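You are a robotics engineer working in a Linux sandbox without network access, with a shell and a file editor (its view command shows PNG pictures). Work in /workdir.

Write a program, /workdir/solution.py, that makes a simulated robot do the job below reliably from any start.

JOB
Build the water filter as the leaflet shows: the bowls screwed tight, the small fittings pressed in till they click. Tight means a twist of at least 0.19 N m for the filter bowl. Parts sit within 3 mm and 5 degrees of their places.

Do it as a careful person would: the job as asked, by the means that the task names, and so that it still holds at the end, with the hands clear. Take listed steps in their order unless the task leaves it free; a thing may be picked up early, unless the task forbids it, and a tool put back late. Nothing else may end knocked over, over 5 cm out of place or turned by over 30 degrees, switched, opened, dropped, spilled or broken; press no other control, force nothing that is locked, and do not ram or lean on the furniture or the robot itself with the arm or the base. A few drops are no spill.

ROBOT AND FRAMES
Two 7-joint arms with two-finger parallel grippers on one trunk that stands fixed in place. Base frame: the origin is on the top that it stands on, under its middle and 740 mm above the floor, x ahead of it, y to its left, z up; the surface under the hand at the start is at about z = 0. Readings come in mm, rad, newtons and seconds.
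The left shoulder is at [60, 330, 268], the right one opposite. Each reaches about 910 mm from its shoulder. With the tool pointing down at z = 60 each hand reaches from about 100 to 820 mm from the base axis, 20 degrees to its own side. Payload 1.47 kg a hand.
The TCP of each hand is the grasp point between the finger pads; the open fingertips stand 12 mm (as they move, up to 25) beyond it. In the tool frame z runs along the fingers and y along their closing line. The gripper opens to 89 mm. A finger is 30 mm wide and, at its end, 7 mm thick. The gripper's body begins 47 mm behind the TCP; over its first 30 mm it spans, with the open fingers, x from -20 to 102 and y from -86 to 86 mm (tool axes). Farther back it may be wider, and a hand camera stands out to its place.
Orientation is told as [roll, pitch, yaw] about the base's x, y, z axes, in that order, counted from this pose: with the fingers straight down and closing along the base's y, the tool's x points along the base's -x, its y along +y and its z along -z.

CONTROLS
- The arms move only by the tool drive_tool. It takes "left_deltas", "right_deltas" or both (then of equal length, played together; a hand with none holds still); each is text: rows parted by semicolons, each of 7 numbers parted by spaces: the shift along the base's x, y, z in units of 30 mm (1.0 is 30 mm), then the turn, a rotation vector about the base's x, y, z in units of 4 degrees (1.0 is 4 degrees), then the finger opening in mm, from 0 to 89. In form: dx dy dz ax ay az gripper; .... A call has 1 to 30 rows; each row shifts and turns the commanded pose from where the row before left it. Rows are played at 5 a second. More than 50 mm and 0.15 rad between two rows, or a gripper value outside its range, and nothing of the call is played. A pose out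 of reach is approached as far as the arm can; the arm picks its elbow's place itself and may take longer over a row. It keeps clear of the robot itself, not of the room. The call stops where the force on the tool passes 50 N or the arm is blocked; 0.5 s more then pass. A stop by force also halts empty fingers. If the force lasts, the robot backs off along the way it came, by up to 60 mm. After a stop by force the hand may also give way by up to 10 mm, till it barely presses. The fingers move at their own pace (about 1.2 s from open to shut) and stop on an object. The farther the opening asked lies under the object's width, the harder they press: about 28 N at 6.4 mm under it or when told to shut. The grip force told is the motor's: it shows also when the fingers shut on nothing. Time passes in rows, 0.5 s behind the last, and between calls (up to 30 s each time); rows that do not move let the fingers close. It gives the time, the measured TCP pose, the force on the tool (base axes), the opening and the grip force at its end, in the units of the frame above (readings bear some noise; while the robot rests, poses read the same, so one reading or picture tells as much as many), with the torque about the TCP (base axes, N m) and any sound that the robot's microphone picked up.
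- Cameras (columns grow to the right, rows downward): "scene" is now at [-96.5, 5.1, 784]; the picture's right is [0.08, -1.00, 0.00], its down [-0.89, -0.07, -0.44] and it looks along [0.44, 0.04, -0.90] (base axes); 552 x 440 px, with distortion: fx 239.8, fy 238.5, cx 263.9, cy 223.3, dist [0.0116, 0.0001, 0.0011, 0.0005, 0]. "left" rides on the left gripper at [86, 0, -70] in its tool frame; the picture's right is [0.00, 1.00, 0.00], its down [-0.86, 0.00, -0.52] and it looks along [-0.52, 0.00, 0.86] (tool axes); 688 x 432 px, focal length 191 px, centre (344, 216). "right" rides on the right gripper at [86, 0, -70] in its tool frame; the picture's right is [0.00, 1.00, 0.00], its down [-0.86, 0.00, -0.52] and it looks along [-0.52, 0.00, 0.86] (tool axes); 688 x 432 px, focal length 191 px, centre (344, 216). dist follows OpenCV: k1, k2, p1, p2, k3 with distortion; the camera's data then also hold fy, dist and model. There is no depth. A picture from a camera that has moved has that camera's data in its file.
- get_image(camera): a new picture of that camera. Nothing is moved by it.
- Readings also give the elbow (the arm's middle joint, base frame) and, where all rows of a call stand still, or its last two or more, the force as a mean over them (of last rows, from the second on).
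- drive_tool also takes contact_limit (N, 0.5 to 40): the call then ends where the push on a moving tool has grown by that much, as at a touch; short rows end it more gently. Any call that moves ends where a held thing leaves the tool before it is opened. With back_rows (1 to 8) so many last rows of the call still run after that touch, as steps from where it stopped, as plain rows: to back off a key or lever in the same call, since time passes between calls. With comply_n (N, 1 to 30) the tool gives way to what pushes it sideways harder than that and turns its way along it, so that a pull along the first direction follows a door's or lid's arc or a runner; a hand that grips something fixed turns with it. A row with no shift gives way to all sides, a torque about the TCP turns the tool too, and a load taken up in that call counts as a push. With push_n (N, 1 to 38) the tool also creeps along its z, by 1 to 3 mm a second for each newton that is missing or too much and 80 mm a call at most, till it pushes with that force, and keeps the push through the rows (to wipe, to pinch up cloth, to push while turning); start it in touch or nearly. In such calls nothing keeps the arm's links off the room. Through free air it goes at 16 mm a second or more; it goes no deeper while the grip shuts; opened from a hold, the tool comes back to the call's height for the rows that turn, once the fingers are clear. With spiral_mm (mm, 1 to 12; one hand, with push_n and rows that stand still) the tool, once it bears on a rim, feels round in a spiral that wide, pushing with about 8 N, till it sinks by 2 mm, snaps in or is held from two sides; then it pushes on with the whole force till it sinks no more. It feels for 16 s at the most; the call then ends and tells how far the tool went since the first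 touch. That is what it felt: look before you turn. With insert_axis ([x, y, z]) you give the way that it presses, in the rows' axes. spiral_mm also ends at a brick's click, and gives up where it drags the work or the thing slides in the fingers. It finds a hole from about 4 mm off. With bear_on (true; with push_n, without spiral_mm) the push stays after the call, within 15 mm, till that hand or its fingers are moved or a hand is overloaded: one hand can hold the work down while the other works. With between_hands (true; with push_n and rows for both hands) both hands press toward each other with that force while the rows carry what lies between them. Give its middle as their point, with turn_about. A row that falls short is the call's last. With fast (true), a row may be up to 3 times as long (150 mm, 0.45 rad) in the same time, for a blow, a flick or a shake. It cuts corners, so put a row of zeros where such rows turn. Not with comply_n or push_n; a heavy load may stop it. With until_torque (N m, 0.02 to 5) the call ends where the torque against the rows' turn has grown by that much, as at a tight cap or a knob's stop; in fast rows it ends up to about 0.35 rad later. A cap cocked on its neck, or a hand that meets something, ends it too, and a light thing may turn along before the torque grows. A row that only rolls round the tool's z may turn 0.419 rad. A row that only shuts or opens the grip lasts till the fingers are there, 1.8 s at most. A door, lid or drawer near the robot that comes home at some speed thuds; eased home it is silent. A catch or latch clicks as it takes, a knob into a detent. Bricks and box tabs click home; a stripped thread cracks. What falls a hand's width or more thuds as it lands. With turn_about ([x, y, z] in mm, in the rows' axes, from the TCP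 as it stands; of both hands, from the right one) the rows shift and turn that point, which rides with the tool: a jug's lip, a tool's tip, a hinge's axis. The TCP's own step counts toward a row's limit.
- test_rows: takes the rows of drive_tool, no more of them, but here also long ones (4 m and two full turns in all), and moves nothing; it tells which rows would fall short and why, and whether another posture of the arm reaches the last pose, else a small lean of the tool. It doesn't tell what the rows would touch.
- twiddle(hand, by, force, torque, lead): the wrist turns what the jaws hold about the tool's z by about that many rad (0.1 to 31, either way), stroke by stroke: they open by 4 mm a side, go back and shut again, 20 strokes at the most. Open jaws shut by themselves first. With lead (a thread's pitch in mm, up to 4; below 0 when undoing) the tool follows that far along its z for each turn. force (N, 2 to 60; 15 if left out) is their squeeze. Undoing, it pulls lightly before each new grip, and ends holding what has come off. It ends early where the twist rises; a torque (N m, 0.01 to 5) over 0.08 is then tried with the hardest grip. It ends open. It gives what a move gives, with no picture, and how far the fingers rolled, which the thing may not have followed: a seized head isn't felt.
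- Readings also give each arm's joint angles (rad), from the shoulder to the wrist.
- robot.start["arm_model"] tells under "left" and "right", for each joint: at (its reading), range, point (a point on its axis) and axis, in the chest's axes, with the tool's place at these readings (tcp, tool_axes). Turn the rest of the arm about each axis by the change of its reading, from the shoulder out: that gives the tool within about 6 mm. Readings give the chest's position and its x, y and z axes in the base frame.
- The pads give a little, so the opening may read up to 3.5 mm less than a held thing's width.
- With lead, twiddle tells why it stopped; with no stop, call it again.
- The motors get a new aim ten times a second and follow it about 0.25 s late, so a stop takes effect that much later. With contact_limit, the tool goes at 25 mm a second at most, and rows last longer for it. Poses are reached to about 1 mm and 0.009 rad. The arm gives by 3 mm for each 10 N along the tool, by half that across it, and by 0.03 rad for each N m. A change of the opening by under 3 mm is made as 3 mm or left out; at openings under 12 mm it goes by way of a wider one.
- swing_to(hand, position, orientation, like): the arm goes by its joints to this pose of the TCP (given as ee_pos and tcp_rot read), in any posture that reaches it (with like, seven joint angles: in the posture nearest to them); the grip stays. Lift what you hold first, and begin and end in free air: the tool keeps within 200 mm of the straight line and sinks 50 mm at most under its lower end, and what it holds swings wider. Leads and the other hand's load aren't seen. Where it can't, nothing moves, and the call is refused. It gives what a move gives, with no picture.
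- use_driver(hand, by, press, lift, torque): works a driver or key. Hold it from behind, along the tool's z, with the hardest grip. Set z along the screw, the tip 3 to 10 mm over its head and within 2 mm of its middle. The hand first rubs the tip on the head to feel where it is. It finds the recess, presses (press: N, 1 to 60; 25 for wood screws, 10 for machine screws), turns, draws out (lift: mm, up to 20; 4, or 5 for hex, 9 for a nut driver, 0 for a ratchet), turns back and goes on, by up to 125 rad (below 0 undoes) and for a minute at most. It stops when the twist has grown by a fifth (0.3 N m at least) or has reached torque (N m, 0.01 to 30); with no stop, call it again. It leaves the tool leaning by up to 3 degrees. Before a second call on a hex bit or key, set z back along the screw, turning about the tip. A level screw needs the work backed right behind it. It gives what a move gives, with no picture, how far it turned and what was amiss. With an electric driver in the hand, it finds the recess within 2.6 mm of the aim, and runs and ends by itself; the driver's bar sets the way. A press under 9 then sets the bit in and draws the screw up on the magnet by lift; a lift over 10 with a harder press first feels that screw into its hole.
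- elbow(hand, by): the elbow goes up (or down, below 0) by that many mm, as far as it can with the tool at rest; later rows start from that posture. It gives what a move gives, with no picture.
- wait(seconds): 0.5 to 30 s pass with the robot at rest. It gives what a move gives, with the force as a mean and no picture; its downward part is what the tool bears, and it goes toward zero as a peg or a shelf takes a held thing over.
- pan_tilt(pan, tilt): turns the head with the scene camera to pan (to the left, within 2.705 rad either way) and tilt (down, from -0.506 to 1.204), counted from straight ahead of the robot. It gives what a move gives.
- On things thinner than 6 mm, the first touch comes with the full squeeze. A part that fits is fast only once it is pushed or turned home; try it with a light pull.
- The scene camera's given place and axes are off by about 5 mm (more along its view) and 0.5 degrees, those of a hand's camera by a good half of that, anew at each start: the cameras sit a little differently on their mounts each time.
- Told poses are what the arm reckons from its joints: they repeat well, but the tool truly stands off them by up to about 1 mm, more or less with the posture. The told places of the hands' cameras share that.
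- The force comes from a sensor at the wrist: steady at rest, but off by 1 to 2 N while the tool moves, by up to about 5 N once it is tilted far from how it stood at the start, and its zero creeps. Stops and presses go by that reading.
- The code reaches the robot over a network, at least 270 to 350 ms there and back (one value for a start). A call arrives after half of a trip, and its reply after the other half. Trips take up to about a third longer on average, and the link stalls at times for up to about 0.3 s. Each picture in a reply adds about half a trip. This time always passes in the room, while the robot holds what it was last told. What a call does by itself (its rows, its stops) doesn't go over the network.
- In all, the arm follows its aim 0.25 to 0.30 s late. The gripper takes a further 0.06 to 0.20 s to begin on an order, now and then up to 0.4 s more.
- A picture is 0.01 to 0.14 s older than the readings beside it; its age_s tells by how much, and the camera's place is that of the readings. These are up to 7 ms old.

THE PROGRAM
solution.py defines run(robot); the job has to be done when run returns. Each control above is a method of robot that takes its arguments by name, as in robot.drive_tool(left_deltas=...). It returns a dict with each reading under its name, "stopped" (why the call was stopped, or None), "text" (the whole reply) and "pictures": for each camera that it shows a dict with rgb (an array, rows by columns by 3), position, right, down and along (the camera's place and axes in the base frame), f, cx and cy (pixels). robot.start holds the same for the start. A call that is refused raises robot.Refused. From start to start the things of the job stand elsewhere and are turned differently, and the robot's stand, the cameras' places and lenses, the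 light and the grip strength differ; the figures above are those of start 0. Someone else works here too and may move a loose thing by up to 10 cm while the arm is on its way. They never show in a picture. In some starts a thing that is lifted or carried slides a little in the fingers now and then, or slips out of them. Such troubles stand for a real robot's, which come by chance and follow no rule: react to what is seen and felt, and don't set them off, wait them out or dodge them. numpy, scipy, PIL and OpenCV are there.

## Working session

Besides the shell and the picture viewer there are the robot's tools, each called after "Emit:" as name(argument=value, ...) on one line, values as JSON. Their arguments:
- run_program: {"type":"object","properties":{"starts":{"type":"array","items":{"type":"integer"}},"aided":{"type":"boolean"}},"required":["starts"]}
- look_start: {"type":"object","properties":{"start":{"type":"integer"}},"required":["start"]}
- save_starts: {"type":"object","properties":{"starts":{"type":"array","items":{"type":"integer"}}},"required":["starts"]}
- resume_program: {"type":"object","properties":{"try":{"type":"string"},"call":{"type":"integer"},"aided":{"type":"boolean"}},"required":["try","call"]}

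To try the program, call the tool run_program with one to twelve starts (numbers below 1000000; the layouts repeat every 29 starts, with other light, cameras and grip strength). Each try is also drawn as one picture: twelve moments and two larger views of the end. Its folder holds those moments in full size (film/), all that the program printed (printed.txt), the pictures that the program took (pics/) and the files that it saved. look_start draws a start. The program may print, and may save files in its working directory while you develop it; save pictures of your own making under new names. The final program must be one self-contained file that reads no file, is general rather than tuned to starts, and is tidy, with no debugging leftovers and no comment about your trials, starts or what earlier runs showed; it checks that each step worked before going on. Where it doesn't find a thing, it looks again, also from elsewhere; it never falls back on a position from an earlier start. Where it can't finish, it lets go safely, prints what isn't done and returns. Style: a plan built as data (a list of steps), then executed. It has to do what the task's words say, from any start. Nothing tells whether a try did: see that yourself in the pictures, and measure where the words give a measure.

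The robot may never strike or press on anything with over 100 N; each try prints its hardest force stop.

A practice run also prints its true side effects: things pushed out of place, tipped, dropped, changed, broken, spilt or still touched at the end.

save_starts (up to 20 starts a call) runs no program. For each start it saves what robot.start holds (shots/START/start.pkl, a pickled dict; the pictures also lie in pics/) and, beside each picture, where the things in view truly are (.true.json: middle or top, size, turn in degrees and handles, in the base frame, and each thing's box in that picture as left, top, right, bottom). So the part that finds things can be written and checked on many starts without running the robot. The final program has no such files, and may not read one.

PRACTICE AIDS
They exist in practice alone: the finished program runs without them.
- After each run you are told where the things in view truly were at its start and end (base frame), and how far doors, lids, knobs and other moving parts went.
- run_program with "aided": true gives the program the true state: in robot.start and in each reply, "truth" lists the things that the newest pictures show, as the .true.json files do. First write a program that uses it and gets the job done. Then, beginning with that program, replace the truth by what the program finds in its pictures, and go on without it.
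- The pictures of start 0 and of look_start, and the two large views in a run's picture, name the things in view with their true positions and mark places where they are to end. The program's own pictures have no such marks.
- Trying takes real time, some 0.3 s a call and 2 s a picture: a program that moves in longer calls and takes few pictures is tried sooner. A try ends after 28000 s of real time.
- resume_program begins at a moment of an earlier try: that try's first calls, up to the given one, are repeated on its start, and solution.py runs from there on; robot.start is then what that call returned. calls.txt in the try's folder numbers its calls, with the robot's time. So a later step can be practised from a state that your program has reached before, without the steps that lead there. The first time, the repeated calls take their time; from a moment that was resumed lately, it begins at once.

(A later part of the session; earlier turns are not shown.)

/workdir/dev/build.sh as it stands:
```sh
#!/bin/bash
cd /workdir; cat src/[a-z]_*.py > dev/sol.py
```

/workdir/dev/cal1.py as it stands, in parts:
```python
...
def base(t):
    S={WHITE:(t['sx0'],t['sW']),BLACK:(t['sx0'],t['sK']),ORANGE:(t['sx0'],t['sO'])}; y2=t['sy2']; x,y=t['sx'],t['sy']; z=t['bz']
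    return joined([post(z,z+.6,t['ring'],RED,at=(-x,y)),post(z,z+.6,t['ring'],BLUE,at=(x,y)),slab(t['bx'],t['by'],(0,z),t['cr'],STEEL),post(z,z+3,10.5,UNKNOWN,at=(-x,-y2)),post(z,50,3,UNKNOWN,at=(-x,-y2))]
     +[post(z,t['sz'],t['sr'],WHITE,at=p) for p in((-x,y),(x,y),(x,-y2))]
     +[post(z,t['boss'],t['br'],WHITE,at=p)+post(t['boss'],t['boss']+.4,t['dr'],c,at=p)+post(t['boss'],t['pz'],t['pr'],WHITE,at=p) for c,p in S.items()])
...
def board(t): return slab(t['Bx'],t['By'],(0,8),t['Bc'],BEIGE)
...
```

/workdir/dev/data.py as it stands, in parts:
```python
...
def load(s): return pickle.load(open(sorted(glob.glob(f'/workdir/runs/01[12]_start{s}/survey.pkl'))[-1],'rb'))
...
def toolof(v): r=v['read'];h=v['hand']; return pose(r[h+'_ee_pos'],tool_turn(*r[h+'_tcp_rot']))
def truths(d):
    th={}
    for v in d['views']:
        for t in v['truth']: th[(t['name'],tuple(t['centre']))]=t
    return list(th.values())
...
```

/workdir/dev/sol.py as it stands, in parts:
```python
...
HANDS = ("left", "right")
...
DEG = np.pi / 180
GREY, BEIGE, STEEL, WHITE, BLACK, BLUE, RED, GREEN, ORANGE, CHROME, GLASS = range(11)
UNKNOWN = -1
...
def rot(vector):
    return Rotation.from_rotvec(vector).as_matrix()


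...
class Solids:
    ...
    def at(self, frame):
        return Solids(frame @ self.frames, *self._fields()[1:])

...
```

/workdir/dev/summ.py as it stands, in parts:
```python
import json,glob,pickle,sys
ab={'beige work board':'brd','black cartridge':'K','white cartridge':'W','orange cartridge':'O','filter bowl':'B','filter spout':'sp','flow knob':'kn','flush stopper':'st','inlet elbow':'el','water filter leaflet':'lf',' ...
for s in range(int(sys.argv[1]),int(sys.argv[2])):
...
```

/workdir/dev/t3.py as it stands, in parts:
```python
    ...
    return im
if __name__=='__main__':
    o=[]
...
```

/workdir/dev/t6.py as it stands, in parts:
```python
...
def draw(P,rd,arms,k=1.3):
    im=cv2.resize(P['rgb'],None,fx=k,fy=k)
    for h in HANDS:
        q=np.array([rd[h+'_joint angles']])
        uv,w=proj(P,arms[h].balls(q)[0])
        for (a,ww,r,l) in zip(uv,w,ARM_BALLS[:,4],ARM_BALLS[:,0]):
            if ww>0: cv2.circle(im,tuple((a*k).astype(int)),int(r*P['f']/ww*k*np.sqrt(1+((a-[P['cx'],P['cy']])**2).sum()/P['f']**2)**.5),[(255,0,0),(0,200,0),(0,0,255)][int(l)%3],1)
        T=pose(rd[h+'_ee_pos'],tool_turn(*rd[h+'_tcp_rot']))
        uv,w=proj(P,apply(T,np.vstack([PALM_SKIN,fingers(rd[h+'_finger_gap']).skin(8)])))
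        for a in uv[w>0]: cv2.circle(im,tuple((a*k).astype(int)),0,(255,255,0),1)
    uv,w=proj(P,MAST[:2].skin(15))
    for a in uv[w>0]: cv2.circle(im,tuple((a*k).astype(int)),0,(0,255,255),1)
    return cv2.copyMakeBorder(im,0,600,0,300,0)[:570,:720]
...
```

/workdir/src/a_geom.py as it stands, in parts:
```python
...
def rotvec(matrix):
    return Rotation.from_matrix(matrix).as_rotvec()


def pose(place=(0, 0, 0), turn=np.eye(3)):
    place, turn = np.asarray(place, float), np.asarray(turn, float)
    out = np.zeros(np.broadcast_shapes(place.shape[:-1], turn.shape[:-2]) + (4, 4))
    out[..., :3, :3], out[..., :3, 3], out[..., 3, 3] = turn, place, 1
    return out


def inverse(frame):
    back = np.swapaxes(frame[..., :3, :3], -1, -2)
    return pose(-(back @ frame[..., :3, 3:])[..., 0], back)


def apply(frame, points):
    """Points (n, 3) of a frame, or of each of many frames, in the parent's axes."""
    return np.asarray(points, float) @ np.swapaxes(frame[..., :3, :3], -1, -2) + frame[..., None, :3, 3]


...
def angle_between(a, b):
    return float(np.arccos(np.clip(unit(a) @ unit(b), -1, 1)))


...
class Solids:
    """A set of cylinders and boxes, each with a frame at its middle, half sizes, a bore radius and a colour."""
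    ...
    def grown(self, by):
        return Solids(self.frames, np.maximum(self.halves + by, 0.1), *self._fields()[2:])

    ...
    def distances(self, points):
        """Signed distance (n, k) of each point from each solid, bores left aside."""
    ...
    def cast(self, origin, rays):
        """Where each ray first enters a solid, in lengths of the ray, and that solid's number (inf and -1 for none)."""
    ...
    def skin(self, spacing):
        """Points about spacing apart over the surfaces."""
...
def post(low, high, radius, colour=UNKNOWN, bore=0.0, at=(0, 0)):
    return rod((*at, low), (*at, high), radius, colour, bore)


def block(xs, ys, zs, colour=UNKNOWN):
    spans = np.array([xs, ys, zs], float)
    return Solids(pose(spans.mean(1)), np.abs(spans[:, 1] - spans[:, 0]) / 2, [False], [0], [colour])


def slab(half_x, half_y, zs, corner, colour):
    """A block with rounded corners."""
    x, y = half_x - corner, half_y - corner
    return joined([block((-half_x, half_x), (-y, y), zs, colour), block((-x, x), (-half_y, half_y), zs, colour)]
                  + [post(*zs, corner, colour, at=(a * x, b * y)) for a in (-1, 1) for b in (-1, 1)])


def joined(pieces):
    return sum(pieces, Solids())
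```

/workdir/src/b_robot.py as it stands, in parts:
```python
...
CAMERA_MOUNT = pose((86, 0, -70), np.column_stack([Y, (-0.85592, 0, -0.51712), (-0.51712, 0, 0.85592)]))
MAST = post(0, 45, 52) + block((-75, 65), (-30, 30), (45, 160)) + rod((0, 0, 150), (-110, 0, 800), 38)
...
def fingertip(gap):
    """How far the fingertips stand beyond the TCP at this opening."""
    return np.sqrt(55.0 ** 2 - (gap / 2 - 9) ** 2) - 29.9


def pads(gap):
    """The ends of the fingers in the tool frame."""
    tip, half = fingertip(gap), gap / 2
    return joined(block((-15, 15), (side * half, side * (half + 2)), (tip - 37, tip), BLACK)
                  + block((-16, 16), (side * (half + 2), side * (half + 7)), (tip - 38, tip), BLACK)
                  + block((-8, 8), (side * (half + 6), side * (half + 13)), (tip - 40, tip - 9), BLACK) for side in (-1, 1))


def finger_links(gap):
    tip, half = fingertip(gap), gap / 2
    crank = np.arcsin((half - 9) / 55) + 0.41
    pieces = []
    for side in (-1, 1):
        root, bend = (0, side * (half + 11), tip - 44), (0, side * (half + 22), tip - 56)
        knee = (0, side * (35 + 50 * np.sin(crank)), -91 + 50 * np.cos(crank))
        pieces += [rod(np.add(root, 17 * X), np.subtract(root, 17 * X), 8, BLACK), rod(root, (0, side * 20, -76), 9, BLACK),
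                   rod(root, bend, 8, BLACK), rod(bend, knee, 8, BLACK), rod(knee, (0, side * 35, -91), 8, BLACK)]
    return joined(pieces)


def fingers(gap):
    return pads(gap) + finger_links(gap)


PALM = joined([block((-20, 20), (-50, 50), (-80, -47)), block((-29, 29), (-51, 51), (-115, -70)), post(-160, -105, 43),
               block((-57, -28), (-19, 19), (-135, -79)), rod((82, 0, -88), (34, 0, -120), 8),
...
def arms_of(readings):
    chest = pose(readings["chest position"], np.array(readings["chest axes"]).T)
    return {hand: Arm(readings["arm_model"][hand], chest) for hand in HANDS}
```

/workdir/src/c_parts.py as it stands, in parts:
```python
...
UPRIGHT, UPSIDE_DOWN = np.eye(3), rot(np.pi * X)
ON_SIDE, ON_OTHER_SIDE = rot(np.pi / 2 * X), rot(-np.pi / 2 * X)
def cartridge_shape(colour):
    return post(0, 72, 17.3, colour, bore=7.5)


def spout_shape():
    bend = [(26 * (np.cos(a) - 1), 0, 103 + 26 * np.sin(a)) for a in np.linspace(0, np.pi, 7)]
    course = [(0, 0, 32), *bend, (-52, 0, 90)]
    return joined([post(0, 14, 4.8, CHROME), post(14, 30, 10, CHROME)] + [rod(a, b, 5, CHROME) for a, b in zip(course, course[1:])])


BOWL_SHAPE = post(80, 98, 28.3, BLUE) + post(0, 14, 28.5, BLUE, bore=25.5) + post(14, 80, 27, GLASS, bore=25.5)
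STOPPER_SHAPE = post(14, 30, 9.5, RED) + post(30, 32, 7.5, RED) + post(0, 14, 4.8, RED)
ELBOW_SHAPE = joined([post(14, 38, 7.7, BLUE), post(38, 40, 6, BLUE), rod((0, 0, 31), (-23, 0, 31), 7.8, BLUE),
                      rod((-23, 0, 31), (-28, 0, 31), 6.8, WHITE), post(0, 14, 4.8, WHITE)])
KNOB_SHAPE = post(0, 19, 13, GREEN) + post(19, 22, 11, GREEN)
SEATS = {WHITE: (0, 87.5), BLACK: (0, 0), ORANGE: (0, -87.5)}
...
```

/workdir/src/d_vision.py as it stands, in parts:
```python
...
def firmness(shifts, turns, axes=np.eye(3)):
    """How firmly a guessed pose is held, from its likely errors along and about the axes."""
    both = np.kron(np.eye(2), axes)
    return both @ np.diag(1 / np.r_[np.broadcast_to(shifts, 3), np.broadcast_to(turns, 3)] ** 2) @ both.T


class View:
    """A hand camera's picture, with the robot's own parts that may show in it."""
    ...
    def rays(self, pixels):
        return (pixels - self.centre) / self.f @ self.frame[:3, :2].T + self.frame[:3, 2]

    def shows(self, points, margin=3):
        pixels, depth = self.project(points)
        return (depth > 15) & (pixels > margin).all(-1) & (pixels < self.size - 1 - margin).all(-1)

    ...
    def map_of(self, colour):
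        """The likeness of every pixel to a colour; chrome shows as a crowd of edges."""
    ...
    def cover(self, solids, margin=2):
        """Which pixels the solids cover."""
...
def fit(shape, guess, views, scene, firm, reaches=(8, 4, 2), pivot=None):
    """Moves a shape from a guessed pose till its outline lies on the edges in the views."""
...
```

```bash
cd /workdir; python - <<'E'
s=open('src/b_robot.py').read()
old=s[s.index("def pads(gap):"):s.index("def finger_links")]
new='''def pads(gap):
    """The ends of the fingers in the tool frame."""
    tip, half = fingertip(gap), gap / 2
    return joined(block((-15, 15), (side * half, side * (half + 7.5)), (tip - 38, tip), BLACK)
                  + block((-11, 11), (side * (half + 7), side * (half + 13)), (tip - 40, tip - 9), BLACK) for side in (-1, 1))


'''
s=s.replace(old,new)
s=s.replace("PALM = joined","""# The open fingertips as the hand's camera sees them; they tell where the camera truly sits.
OPEN_TIPS = joined(block((-13.27, 13.27), (side * 44.21, side * 46.21), (-25, 10.83), BLACK)
                   + block((-14.44, 14.44), (side * 46.21, side * 52.65), (-26, 12.25), BLACK)
                   + block((-14.44, 14.44), (side * 50.21, side * 53.56), (-26, 0), BLACK) for side in (-1, 1))
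PALM = joined""")
open('src/b_robot.py','w').write(s)
s=open('src/c_parts.py').read()
old=s[s.index("SEATS = "):]
new='''SEATS = {WHITE: (0, 88), BLACK: (0, 3), ORANGE: (0, -82)}
RED_SOCKET, BLUE_SOCKET, SPOUT_SOCKET, KNOB_SHAFT = (-22, 142), (22, 142), (22, -140), (-22, -140)
BASE_FEATURES = joined(
    [post(32, 32.3, 14.7, RED, at=RED_SOCKET), post(32, 32.3, 14.7, BLUE, at=BLUE_SOCKET),
     post(32, 35, 10.5, at=KNOB_SHAFT), post(35, 50, 3, at=KNOB_SHAFT)]
    + [post(32, 48, 10.2, WHITE, at=place) for place in (RED_SOCKET, BLUE_SOCKET, SPOUT_SOCKET)]
    + [post(32, 44, 22.5, WHITE, at=place) + post(44, 44.4, 21.2, colour, at=place) + post(44, 61, 7.1, WHITE, at=place)
       for colour, place in SEATS.items()])
BASE_SHAPE = BASE_FEATURES + slab(47.9, 164.9, (0, 31.7), 17, STEEL)
BASE_MARKS = BASE_FEATURES[np.isin(BASE_FEATURES.colours, (RED, BLUE, BLACK, ORANGE))]

HOLDERS = ((-60, 286), (60, 275), (95, -85))
HOLDER_POSTS = joined(post(8, 24, 10, BEIGE, at=place) for place in HOLDERS)
BOARD_SHAPE = slab(129.8, 329.5, (0, 8), 16, BEIGE) + HOLDER_POSTS
LEAFLET_SHAPE = block((0, 1), (-210, 210), (0, 297), WHITE).at(pose(turn=rot(0.47 * Y)))
LEAFLET_FOOT = block((0, 16), (-210, 210), (0, 1), WHITE)
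TABLE = block((-300, 900), (-900, 900), (-100, 0), GREY)


def yawed(turn, count, span=2 * np.pi):
    """A turn swung about the vertical to evenly spaced headings."""
    return rot((np.arange(count) - count // 2)[:, None] * span / count * Z) @ turn


@dataclass(eq=False)
class Kind:
    """A sort of part: its shape, and the ways in which it can rest on a flat top."""
    shape: Solids
    rests: np.ndarray
    fits_holder: bool = False

    def __post_init__(self):
        self.skin = self.shape.skin(5.0)
        self.middle = (self.skin.max(0) + self.skin.min(0)) / 2
        self.round = np.abs(self.shape.frames[:, :2, 3]).max() < 1

    def lowest(self, turn):
        """How far the lowest point lies above the origin when the part is turned so."""
        frames, halves = self.shape.frames, self.shape.halves
        upright = np.abs(frames[:, :3, 2] @ turn[2])
        return (frames[:, :3, 3] @ turn[2] - halves[:, 2] * upright - halves[:, 0] * np.sqrt(np.maximum(1 - upright ** 2, 0))).min()


ROLLED, FLAT = yawed(ON_SIDE, 24), np.concatenate([yawed(ON_SIDE, 24), yawed(ON_OTHER_SIDE, 24)])
CARTRIDGES = {colour: Kind(cartridge_shape(colour), np.concatenate([[UPRIGHT], ROLLED[:12]])) for colour in SEATS}
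BOWL = Kind(BOWL_SHAPE, np.concatenate([[UPRIGHT, UPSIDE_DOWN], yawed(ON_SIDE, 36)]))
STOPPER = Kind(STOPPER_SHAPE, np.concatenate([[UPSIDE_DOWN], ROLLED]), fits_holder=True)
ELBOW = Kind(ELBOW_SHAPE, FLAT, fits_holder=True)
KNOB = Kind(KNOB_SHAPE, np.concatenate([[UPRIGHT, UPSIDE_DOWN], ROLLED[::2]]))
SPOUT = Kind(spout_shape(), np.concatenate([yawed(ON_SIDE, 48), yawed(ON_OTHER_SIDE, 48)]), fits_holder=True)
'''
open('src/c_parts.py','w').write(s.replace(old,new))
s=open('src/d_vision.py').read()
s+='''

def calibrate(views):
    """The camera's true place on the tool, from views of the open fingers given in the tool frame."""
    tips = fit(OPEN_TIPS, np.eye(4), views, Solids(), firmness(3.0, 0.003), (9, 5, 2, 2), CAMERA_MOUNT[:3, 3])
    return inverse(tips.pose) @ CAMERA_MOUNT if tips.match > 0.5 else CAMERA_MOUNT


def best_views(views, point, count=4):
    """The nearest views in which the robot does not hide the point."""
    views = [view for view in views if view.shows(point, 8) and view.robot.cast(view.eye, (point - view.eye)[None])[0][0] > 1]
    return sorted(views, key=lambda view: np.linalg.norm(view.eye - point))[:count]


class Evidence:
    """How much each cell of the space over the table looks like a colour, over several views."""

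    CORNER, CELL, COUNT = np.array([-60.0, -720.0, 0.0]), np.array([3.0, 3.0, 4.0]), np.array([260, 480, 48])

    def __init__(self, views):
        self.views, self.open = views, []
        for view in views:
            grid = np.stack(np.meshgrid(*map(np.arange, view.size)), -1)
            self.open.append((view.rays(grid)[..., 2] < -0.2) & ~view.cover(view.robot, 3))

    def explain(self, solids):
        """Leaves aside the pixels of things that are known."""
        self.open = [mask & ~view.cover(solids) for view, mask in zip(self.views, self.open)]

    def grid(self, colour, levels):
        """The evidence (x, y, level), from 0 to 255."""
        out = np.zeros(self.COUNT, np.uint8)
        pairs = [np.dstack([view.map_of(colour) * mask * 255, mask * 255]).astype(np.uint8) for view, mask in zip(self.views, self.open)]
        for level in levels:
            total = np.zeros((*self.COUNT[:2], 2), np.uint16)
            for view, pair in zip(self.views, pairs):
                lens = np.array([[view.f, 0, view.centre[0]], [0, view.f, view.centre[1]], [0, 0, 1]]) @ view.frame[:3, :3].T
                plane = np.column_stack([self.CELL * Y, self.CELL * X, self.CORNER + level * self.CELL * Z - view.eye])
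                total += cv2.warpPerspective(pair, lens @ plane, self.COUNT[1::-1].tolist(), flags=cv2.INTER_LINEAR | cv2.WARP_INVERSE_MAP)
            out[..., level] = total[..., 0] * np.float32(255) / (total[..., 1] + np.float32(90))
        return out

    def guesses(self, shape, turns, lifts, floors, extra=(), count=5):
        """The poses in which a shape agrees best with the evidence.

        It is tried in each turn, its origin that lift over the floor (x, y), all over the table, and in the extra poses.
        """
        anchor, groups = shape.frames[0, :3, 3], []
        for colour in set(shape.colours) - {GLASS, UNKNOWN}:
            own = shape[shape.colours == colour]
            spacing = np.sqrt((own.halves[:, 0] * own.halves[:, 1:].sum(1)).sum() / 5)
            outer = own.grown(8).skin(1.5 * spacing)
            groups.append((colour, own.grown(-2).skin(spacing), outer[own.distances(outer).min(1) > 6]))
        heights = [(np.vstack(group[1:]) @ turn[2] + lift)[:, None] + np.unique(floors) for turn, lift in zip(turns, lifts) for group in groups]
        top = max([height.max() for height in heights] + [apply(frame, groups[0][2])[:, 2].max() for frame in extra])
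        grids = {group[0]: self.grid(group[0], range(min(int(top / self.CELL[2]) + 2, self.COUNT[2]))) for group in groups}
        strides = np.array([self.COUNT[1] * self.COUNT[2], self.COUNT[2], 1])

        def scores(cells, turn):
            total = 0
            for colour, inner, outer in groups:
                for points, weight in ((inner, 1), (outer, -0.6)):
                    steps = np.round((points - anchor) @ turn.T / self.CELL).astype(int)
                    steps[:, 2] = np.clip(steps[:, 2], -cells[:, 2].min(), self.COUNT[2] - 1 - cells[:, 2].max())
                    total = total + weight * grids[colour].take((cells @ strides)[:, None] + steps @ strides, mode="clip").mean(1)
            return total / len(groups) / 255

        found, peak = [], grids[shape.colours[0]].max(2)
        x, y = np.nonzero(peak > min(0.35 * 255, 0.6 * peak.max()))
        for turn, lift in zip(turns, lifts):
            rise = floors[x, y] + lift + turn[2] @ anchor
            cells = np.column_stack([x, y, np.clip(np.round(rise / self.CELL[2]), 0, self.COUNT[2] - 1)]).astype(int)
            level = grids[shape.colours[0]][tuple(cells.T)]
            for floor in np.unique(rise):
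                some = cells[(rise == floor) & (level >= 0.4 * level.max())]
                for first in range(0, len(some), 4000):
                    values = scores(some[first:first + 4000], turn)
                    for k in np.argsort(-values)[:40:4]:
                        place = np.r_[self.CORNER[:2] + some[first + k, :2] * self.CELL[:2], floor]
                        found.append((values[k], pose(place - turn @ anchor, turn)))
        for frame in extra:
            cell = np.round((apply(frame, [anchor]) - self.CORNER) / self.CELL).astype(int)
            found.append((scores(np.clip(cell, 0, self.COUNT - 1), frame[:3, :3])[0], frame))
        ends, picked = np.vstack([shape.frames[:, :3, 3], np.zeros(3)]), []
        apart = 0.3 * np.ptp(shape.skin(20), axis=0).max()
        for value, frame in sorted(found, key=lambda pair: -pair[0]):
            if len(picked) == count or value < 0.05:
                break
            if all(np.linalg.norm(apply(frame, ends) - apply(other, ends), axis=1).max() > apart for other in picked):
                picked.append(frame)
        return picked
'''
open('src/d_vision.py','w').write(s)
E
cat > src/f_bench.py <<'E'
# ---------------------------------------------------------------------------------------------------- what is known

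ON_THE_TABLE = firmness((30, 30, 2), (0.003, 0.003, 0.2))


@dataclass(eq=False)
class Part:
    name: str
    kind: Kind
    pose: np.ndarray = None
    seat: np.ndarray = None


class Bench:
    """Where the board, the base, the leaflet and the parts are, as last seen."""

    def __init__(self, parts):
        self.parts = parts
        self.board = self.base = self.leaflet = None

    def solids(self, without=()):
        fixed = [(TABLE, np.eye(4)), (BOARD_SHAPE, self.board), (BASE_SHAPE, self.base), (LEAFLET_SHAPE, self.leaflet)]
        things = fixed + [(part.kind.shape, part.pose) for part in self.parts]
        return joined(shape.at(place) for shape, place in things if place is not None and not any(place is gone for gone in without))

    def floor(self, places):
        """The height of the flat top under places (..., 2)."""
        height = np.zeros(places.shape[:-1])
        for frame, half, top in ((self.board, (130, 330), 8), (self.base, (48, 165), 40)):
            if frame is not None:
                height[(np.abs((places - frame[:2, 3]) @ frame[:2, :2]) < half).all(-1)] = top
        return height

    def floors(self):
        cells = np.stack(np.meshgrid(*map(np.arange, Evidence.COUNT[:2]), indexing="ij"), -1)
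        return self.floor(Evidence.CORNER[:2] + cells * Evidence.CELL[:2])

    def holders(self, kind):
        """The poses in which a part of this kind would stand in the board's holders."""
        turns = [UPRIGHT] if kind.round else yawed(UPRIGHT, 24)
        return [self.board @ pose((*place, 10), turn) for place in HOLDERS for turn in turns if kind.fits_holder]

    def find_fixtures(self, evidence):
        """Finds the base, the board and the leaflet."""
        self.board = self.base = self.leaflet = None
        views, floors = evidence.views, self.floors()
        guesses = evidence.guesses(BASE_MARKS, yawed(UPRIGHT, 144), np.full(144, 8), floors, count=2)
        self.base = self._best(BASE_SHAPE, guesses, views, 0.5)
        if self.base is None:
            return
        beige = cv2.morphologyEx((evidence.grid(BEIGE, [2])[..., 2] > 110).astype(np.uint8), cv2.MORPH_OPEN, np.ones((5, 5)))
        patches = [Evidence.CORNER[:2] + line[:, 0, ::-1] * Evidence.CELL[:2] for line in cv2.findContours(beige, cv2.RETR_EXTERNAL, 2)[0]]
        patches = [patch for patch in patches if np.linalg.norm(patch - self.base[:2, 3], axis=1).min() < 180]
        if patches:
            middle, _, angle = cv2.minAreaRect(np.concatenate(patches).astype(np.float32))
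            turn = min(yawed(rot(angle * DEG * Z), 4), key=lambda turn: angle_between(turn[:, 0], self.base[:3, 0]))
            self.board = self._best(BOARD_SHAPE, [pose((*middle, 0), turn)], views, 0.4)
        evidence.explain(BASE_FEATURES.at(self.base))
        guesses = evidence.guesses(LEAFLET_FOOT, yawed(UPRIGHT, 41, 1.4), np.zeros(41), floors, count=2)
        self.leaflet = self._best(LEAFLET_SHAPE, guesses, views, 0.3)
        if self.leaflet is not None:
            evidence.explain(LEAFLET_SHAPE.at(self.leaflet))

    def _best(self, shape, guesses, views, needed):
        fits = [fit(shape, guess, views, self.solids(), ON_THE_TABLE, (10, 5, 3, 2), np.zeros(3)) for guess in guesses]
        self.last = fits
        best = max(fits, key=lambda one: one.match, default=None)
        return best.pose if best and best.match > needed else None

    def find(self, part, evidence):
        """Looks for a part all over the table; says whether it was found."""
        kind, part.pose = part.kind, None
        lifts = [-kind.lowest(turn) for turn in kind.rests]
        guesses = evidence.guesses(kind.shape, kind.rests, lifts, self.floors(), self.holders(kind))
        fits = [self.settle(part, guess, evidence.views) for guess in guesses]
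        self.last = fits
        best = max(fits, key=lambda one: one.match, default=None)
        if best and best.match > 0.45:
            part.pose = best.pose
            evidence.explain(kind.shape[kind.shape.colours != GLASS].at(part.pose))
        return part.pose is not None

    def settle(self, part, guess, views, reaches=(6, 4, 2)):
        """Fits a part that is at rest near the guess."""
        kind, scene = part.kind, self.solids([part.pose])
        views = best_views(views, apply(guess, [kind.middle])[0])
        return fit(kind.shape, guess, views, scene, firmness((15, 15, 5), (0.15, 0.15, 0.4)), reaches, kind.middle)
E
bash dev/build.sh; cd dev; cat > det.py <<'E'
from data import *
import sys
def views_of(d):
    arms=arms_of(d['start']); frame=MAST+joined(a.column for a in arms.values()); mounts={}
    for h in HANDS:
        mounts[h]=calibrate([View(v['P'],CAMERA_MOUNT,finger_links(89)) for v in d['views'] if v['hand']==h])
    out=[]
    for v in d['views']:
        h=v['hand']; o=HANDS[h=='left']; r=v['read']; T=toolof(v)
        rob=(fingers(89)+PALM[:2]).at(T)+frame+arms[o].solids(np.array(r[o+'_joint angles']))+arms[h].solids(np.array(r[h+'_joint angles']))[:8]
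        w=View(v['P'],T@mounts[h],rob); w.tool=T; w.hand=h; out.append(w)
    return out,mounts
def newparts(): return [Part('filter bowl',BOWL) for _ in range(3)]+[Part('orange cartridge',CARTRIDGES[ORANGE]),Part('flow knob',KNOB),Part('flush stopper',STOPPER),Part('inlet elbow',ELBOW),Part('black cartridge',CARTRIDGES[BLACK]),Part('white cartridge',CARTRIDGES[WHITE]),Part('filter spout',SPOUT)]
def analyse(s,verbose=True):
    d=load(s); T=truths(d); t0=time.process_time(); views,mounts=views_of(d); b=Bench(newparts()); ev=Evidence(views); b.find_fixtures(ev); t1=time.process_time()
    tr=lambda n:[t for t in T if n in t['name']]
    if verbose:
        cams=pickle.load(open('cams0.pkl','rb'))[0]
        print(s,'cam',*[(inverse(cams[s,h])@mounts[h])[:3,3] for h in HANDS if (s,h) in cams],'base',b.base[:3,3]-np.r_[tr('base')[0]['centre'][:2],8],rotvec(b.base[:3,:3])/DEG,'board',b.board[:3,3]-np.r_[tr('board')[0]['centre'][:2],0],
          'leaf',None if b.leaflet is None else (inverse(b.leaflet)@[*tr('leaflet')[0]['centre'],1])[:2],[round(f.match,2) for f in b.last],'t %.1f'%(t1-t0))
    line=''
    for p in b.parts:
        ok=b.find(p,ev); ms='/'.join('%.0f'%(100*f.match) for f in b.last); p.fits=b.last
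        if not ok: line+=f' | {p.name[-7:]} MISSING {ms}'; continue
        c=apply(p.pose,[p.kind.middle])[0]; t=min(tr(p.name),key=lambda t:np.linalg.norm(t['centre']-c)); e=c-t['centre']; p.truth=t
        tilt=angle_between(p.pose[:3,2],Z)/DEG; dt=min(abs(tilt-t['tilt']),abs(180-tilt-t['tilt']) if 'cartr' in p.name else 999)
        line+=' | %s%s %.1f,%.1f,%.1f t%.0f %s'%('!!' if np.linalg.norm(e)>3 or dt>6 else '',p.name.split()[0 if 'cartr' in p.name else 1][:3],*e,dt,ms)
    if verbose: print('   ',line,'t %.1f'%(time.process_time()-t1),flush=True)
    return b,views
if __name__=='__main__':
    for s in map(int,sys.argv[1:]): analyse(s)
E
python det.py 0 1 3 > /tmp/a.txt 2>&1 & python det.py 4 6 7; wait; cat /tmp/a.txt
```

```text
4 cam [ 0.12  0.11 -0.13] [-0.19  0.82 -0.42] base [-0.48 -0.64 -0.88] [ 0.03 -0.01 -0.16] board [-0.23 -0.64 -1.01] leaf [94.18 -0.04] [np.float64(0.64), np.float64(0.15)] t 12.3
     | bow 0.3,-1.1,-1.8 t0 61/83/83/79/69 | !!bow 0.9,-0.8,-4.3 t1 83/79/69/44/41 | bow 0.4,-1.1,0.1 t0 61/79/38/32/34 | ora -0.1,-1.0,-2.3 t1 94/93/22/32/15 | !!kno 0.2,-0.7,-3.5 t98 56/62/54/60/57 | sto 0.3,-1.0,-2.5 t2 93/53/48/93/44 | elb 0.1,-0.9,-1.7 t2 82/44/47/46/47 | bla -0.2,-0.6,-1.2 t0 94/31/31/17/23 | rtridge MISSING 0/0/0/0/0 | !!spo 0.4,0.7,-4.1 t0 66/25/37/29/19 t 13.8
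6 cam [-0.12 -0.44  0.14] [-0.28  0.39 -0.17] base [-1.22 -0.55 -0.26] [ 0.07 -0.01  0.02] board [-0.99 -1.3  -0.64] leaf None [np.float64(0.16), np.float64(0.16)] t 9.4
     | bow 0.0,-0.1,-1.6 t0 63/54/71/87/24 | bow -0.9,-0.5,0.2 t1 63/54/71/24/63 | bow -1.0,-0.1,0.1 t1 65/59/30/30/43 | ora 0.1,-0.5,-1.4 t0 93/93/85/71/29 | !!kno -0.7,0.1,-2.0 t88 80/72/76/75/60 | !!sto -2.6,-1.5,-0.5 t1 93/48/50/36/92 | elb -2.3,-1.4,-0.7 t3 79/51/53/29/41 | bla -0.8,-1.1,1.3 t0 93/35/30/28/40 | rtridge MISSING 7/28/28/17/25 | spo -0.8,0.9,0.5 t3 59/58/41/64/54 t 13.6
7 cam [ 0.32  0.19 -0.09] [-0.32 -0.1   0.07] base [-0.66  0.57 -0.92] [ 0.08 -0.02 -0.09] board [-0.29  0.6  -0.92] leaf [91.94 -2.29] [np.float64(0.45), np.float64(0.08)] t 8.8
     | bow 0.2,0.5,-1.5 t0 81/77/70/35/87 | bow 0.2,0.4,-2.8 t0 81/77/35/12/26 | !!bow -0.1,1.0,-2.9 t0 78/22/10/19/12 | ora 0.1,0.9,0.6 t1 97/96/97/32/32 | !!kno -0.0,0.3,-2.7 t87 77/73/77/74/71 | sto -0.9,0.7,-2.4 t2 79/45/55/41/75 | elb 0.9,0.1,-0.8 t3 80/44/38/46/29 | bla 0.1,0.5,-1.0 t0 96/16/24/26/23 | whi 0.5,0.3,2.1 t1 78/50/37/47/39 | spo -1.1,2.2,-1.0 t2 55/21/33/41/26 t 13.1
0 cam [ 0.42  0.27 -0.04] [-0.1   0.09  0.05] base [-0.33  1.09 -1.53] [ 0.07 -0.01 -0.17] board [ 0.15  0.63 -1.22] leaf [95.41 -0.44] [np.float64(0.17), np.float64(0.69)] t 13.2
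     | bow 0.8,-0.3,-0.9 t0 85/84/62/49/25 | bow 0.2,1.3,-2.2 t0 84/61/65/39/43 | !!bow 0.3,0.2,-3.4 t1 61/11/13/11/10 | ora -0.9,-0.1,-2.6 t1 92/66/94/31/43 | kno 0.1,0.5,-2.1 t2 74/71/74/70/90 | sto -0.0,0.3,-2.3 t0 75/45/50/42/74 | elb 0.8,0.5,-1.7 t1 81/43/53/42/40 | bla 1.5,0.5,-1.3 t1 81/27/29/28/29 | whi -0.9,-0.6,-1.9 t1 68/47/37/28/23 | spo -0.3,1.2,-1.2 t2 56/40/34/37/35 t 14.2
1 cam [-0.51  0.02  0.02] [-0.06  0.15 -0.06] base [ 0.56 -0.24 -0.57] [ 0.05 -0.02  0.01] board [ 0.59 -0.06 -0.38] leaf None [np.float64(0.26), np.float64(0.26)] t 10.2
     | bow -0.2,-0.2,-0.6 t0 85/57/80/74/57 | bow 0.8,0.2,-0.8 t1 80/74/87/51/10 | !!bow 1.0,-0.3,-3.0 t0 81/10/9/16/38 | ora 0.4,-0.4,0.1 t0 98/98/36/82/24 | !!kno 0.1,-0.7,-1.8 t89 76/75/77/74/58 | sto -0.0,0.0,-0.8 t4 92/60/43/90/53 | elb -0.6,0.1,-0.7 t1 84/53/37/34/54 | bla -0.1,-0.5,-0.2 t0 94/30/31/43/27 | rtridge MISSING 21/20/27/17/19 | spo 0.3,1.4,0.6 t3 59/55/44/52/56 t 13.4
3 cam [ 0.33  0.43 -0.16] [ 0.3  -0.04  0.06] base [ 0.19  0.38 -1.08] [-0.02 -0.01 -0.09] board [ 0.4   0.86 -1.33] leaf [94.83  0.84] [np.float64(0.79), np.float64(0.2)] t 9.4
     | bow 0.2,0.2,-2.4 t0 63/81/57/65/53 | bow -0.0,0.2,-1.1 t1 75/56/83/65/36 | bow -0.0,0.2,-0.5 t0 78/57/39/36/31 | ora 0.2,-0.4,-0.1 t0 98/22/19/29/23 | !!kno -0.0,-0.7,-3.7 t93 76/74/77/78/67 | !!sto -0.2,2.3,-3.2 t4 93/42/50/88/50 | elb 1.1,0.7,-2.2 t1 83/52/54/50/38 | bla -0.5,1.0,-1.2 t1 81/25/54/22/40 | rtridge MISSING 41/23/29/30/31 | spo 0.8,1.6,0.4 t3 60/33/20/28/32 t 14.2
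```

```bash
cd /workdir; ls; ls dev src runs; wc -l src/*
```

```text
dev
pics
runs
shots
solution.py
src
start0
dev:
__pycache__
build.sh
cal.py
cal1.py
cams0.pkl
cams1.pkl
collect.py
data.py
det.py
e1.py
e2.py
e3.py
e4.py
e5.py
e6.py
e7.py
e8.py
kin.py
lib.py
mont.py
sol.py
summ.py
t1.py
t2.py
t3.py
t4.py
t5.py
t6.py

runs:
003_start0
004_start0
005_start0
006_start15
007_start15
008_start0
009_start1
009_start2
009_start3
009_start4
010_start13
010_start22
010_start27
011_start0
011_start9
012_start0
012_start1
012_start12
012_start13
012_start18
012_start19
012_start21
012_start22
012_start3
012_start4
012_start6
012_start7

src:
a_geom.py
b_robot.py
c_parts.py
d_vision.py
e_motion.py
f_bench.py
  250 src/a_geom.py
  175 src/b_robot.py
   72 src/c_parts.py
  242 src/d_vision.py
  106 src/e_motion.py
   87 src/f_bench.py
  932 total
```

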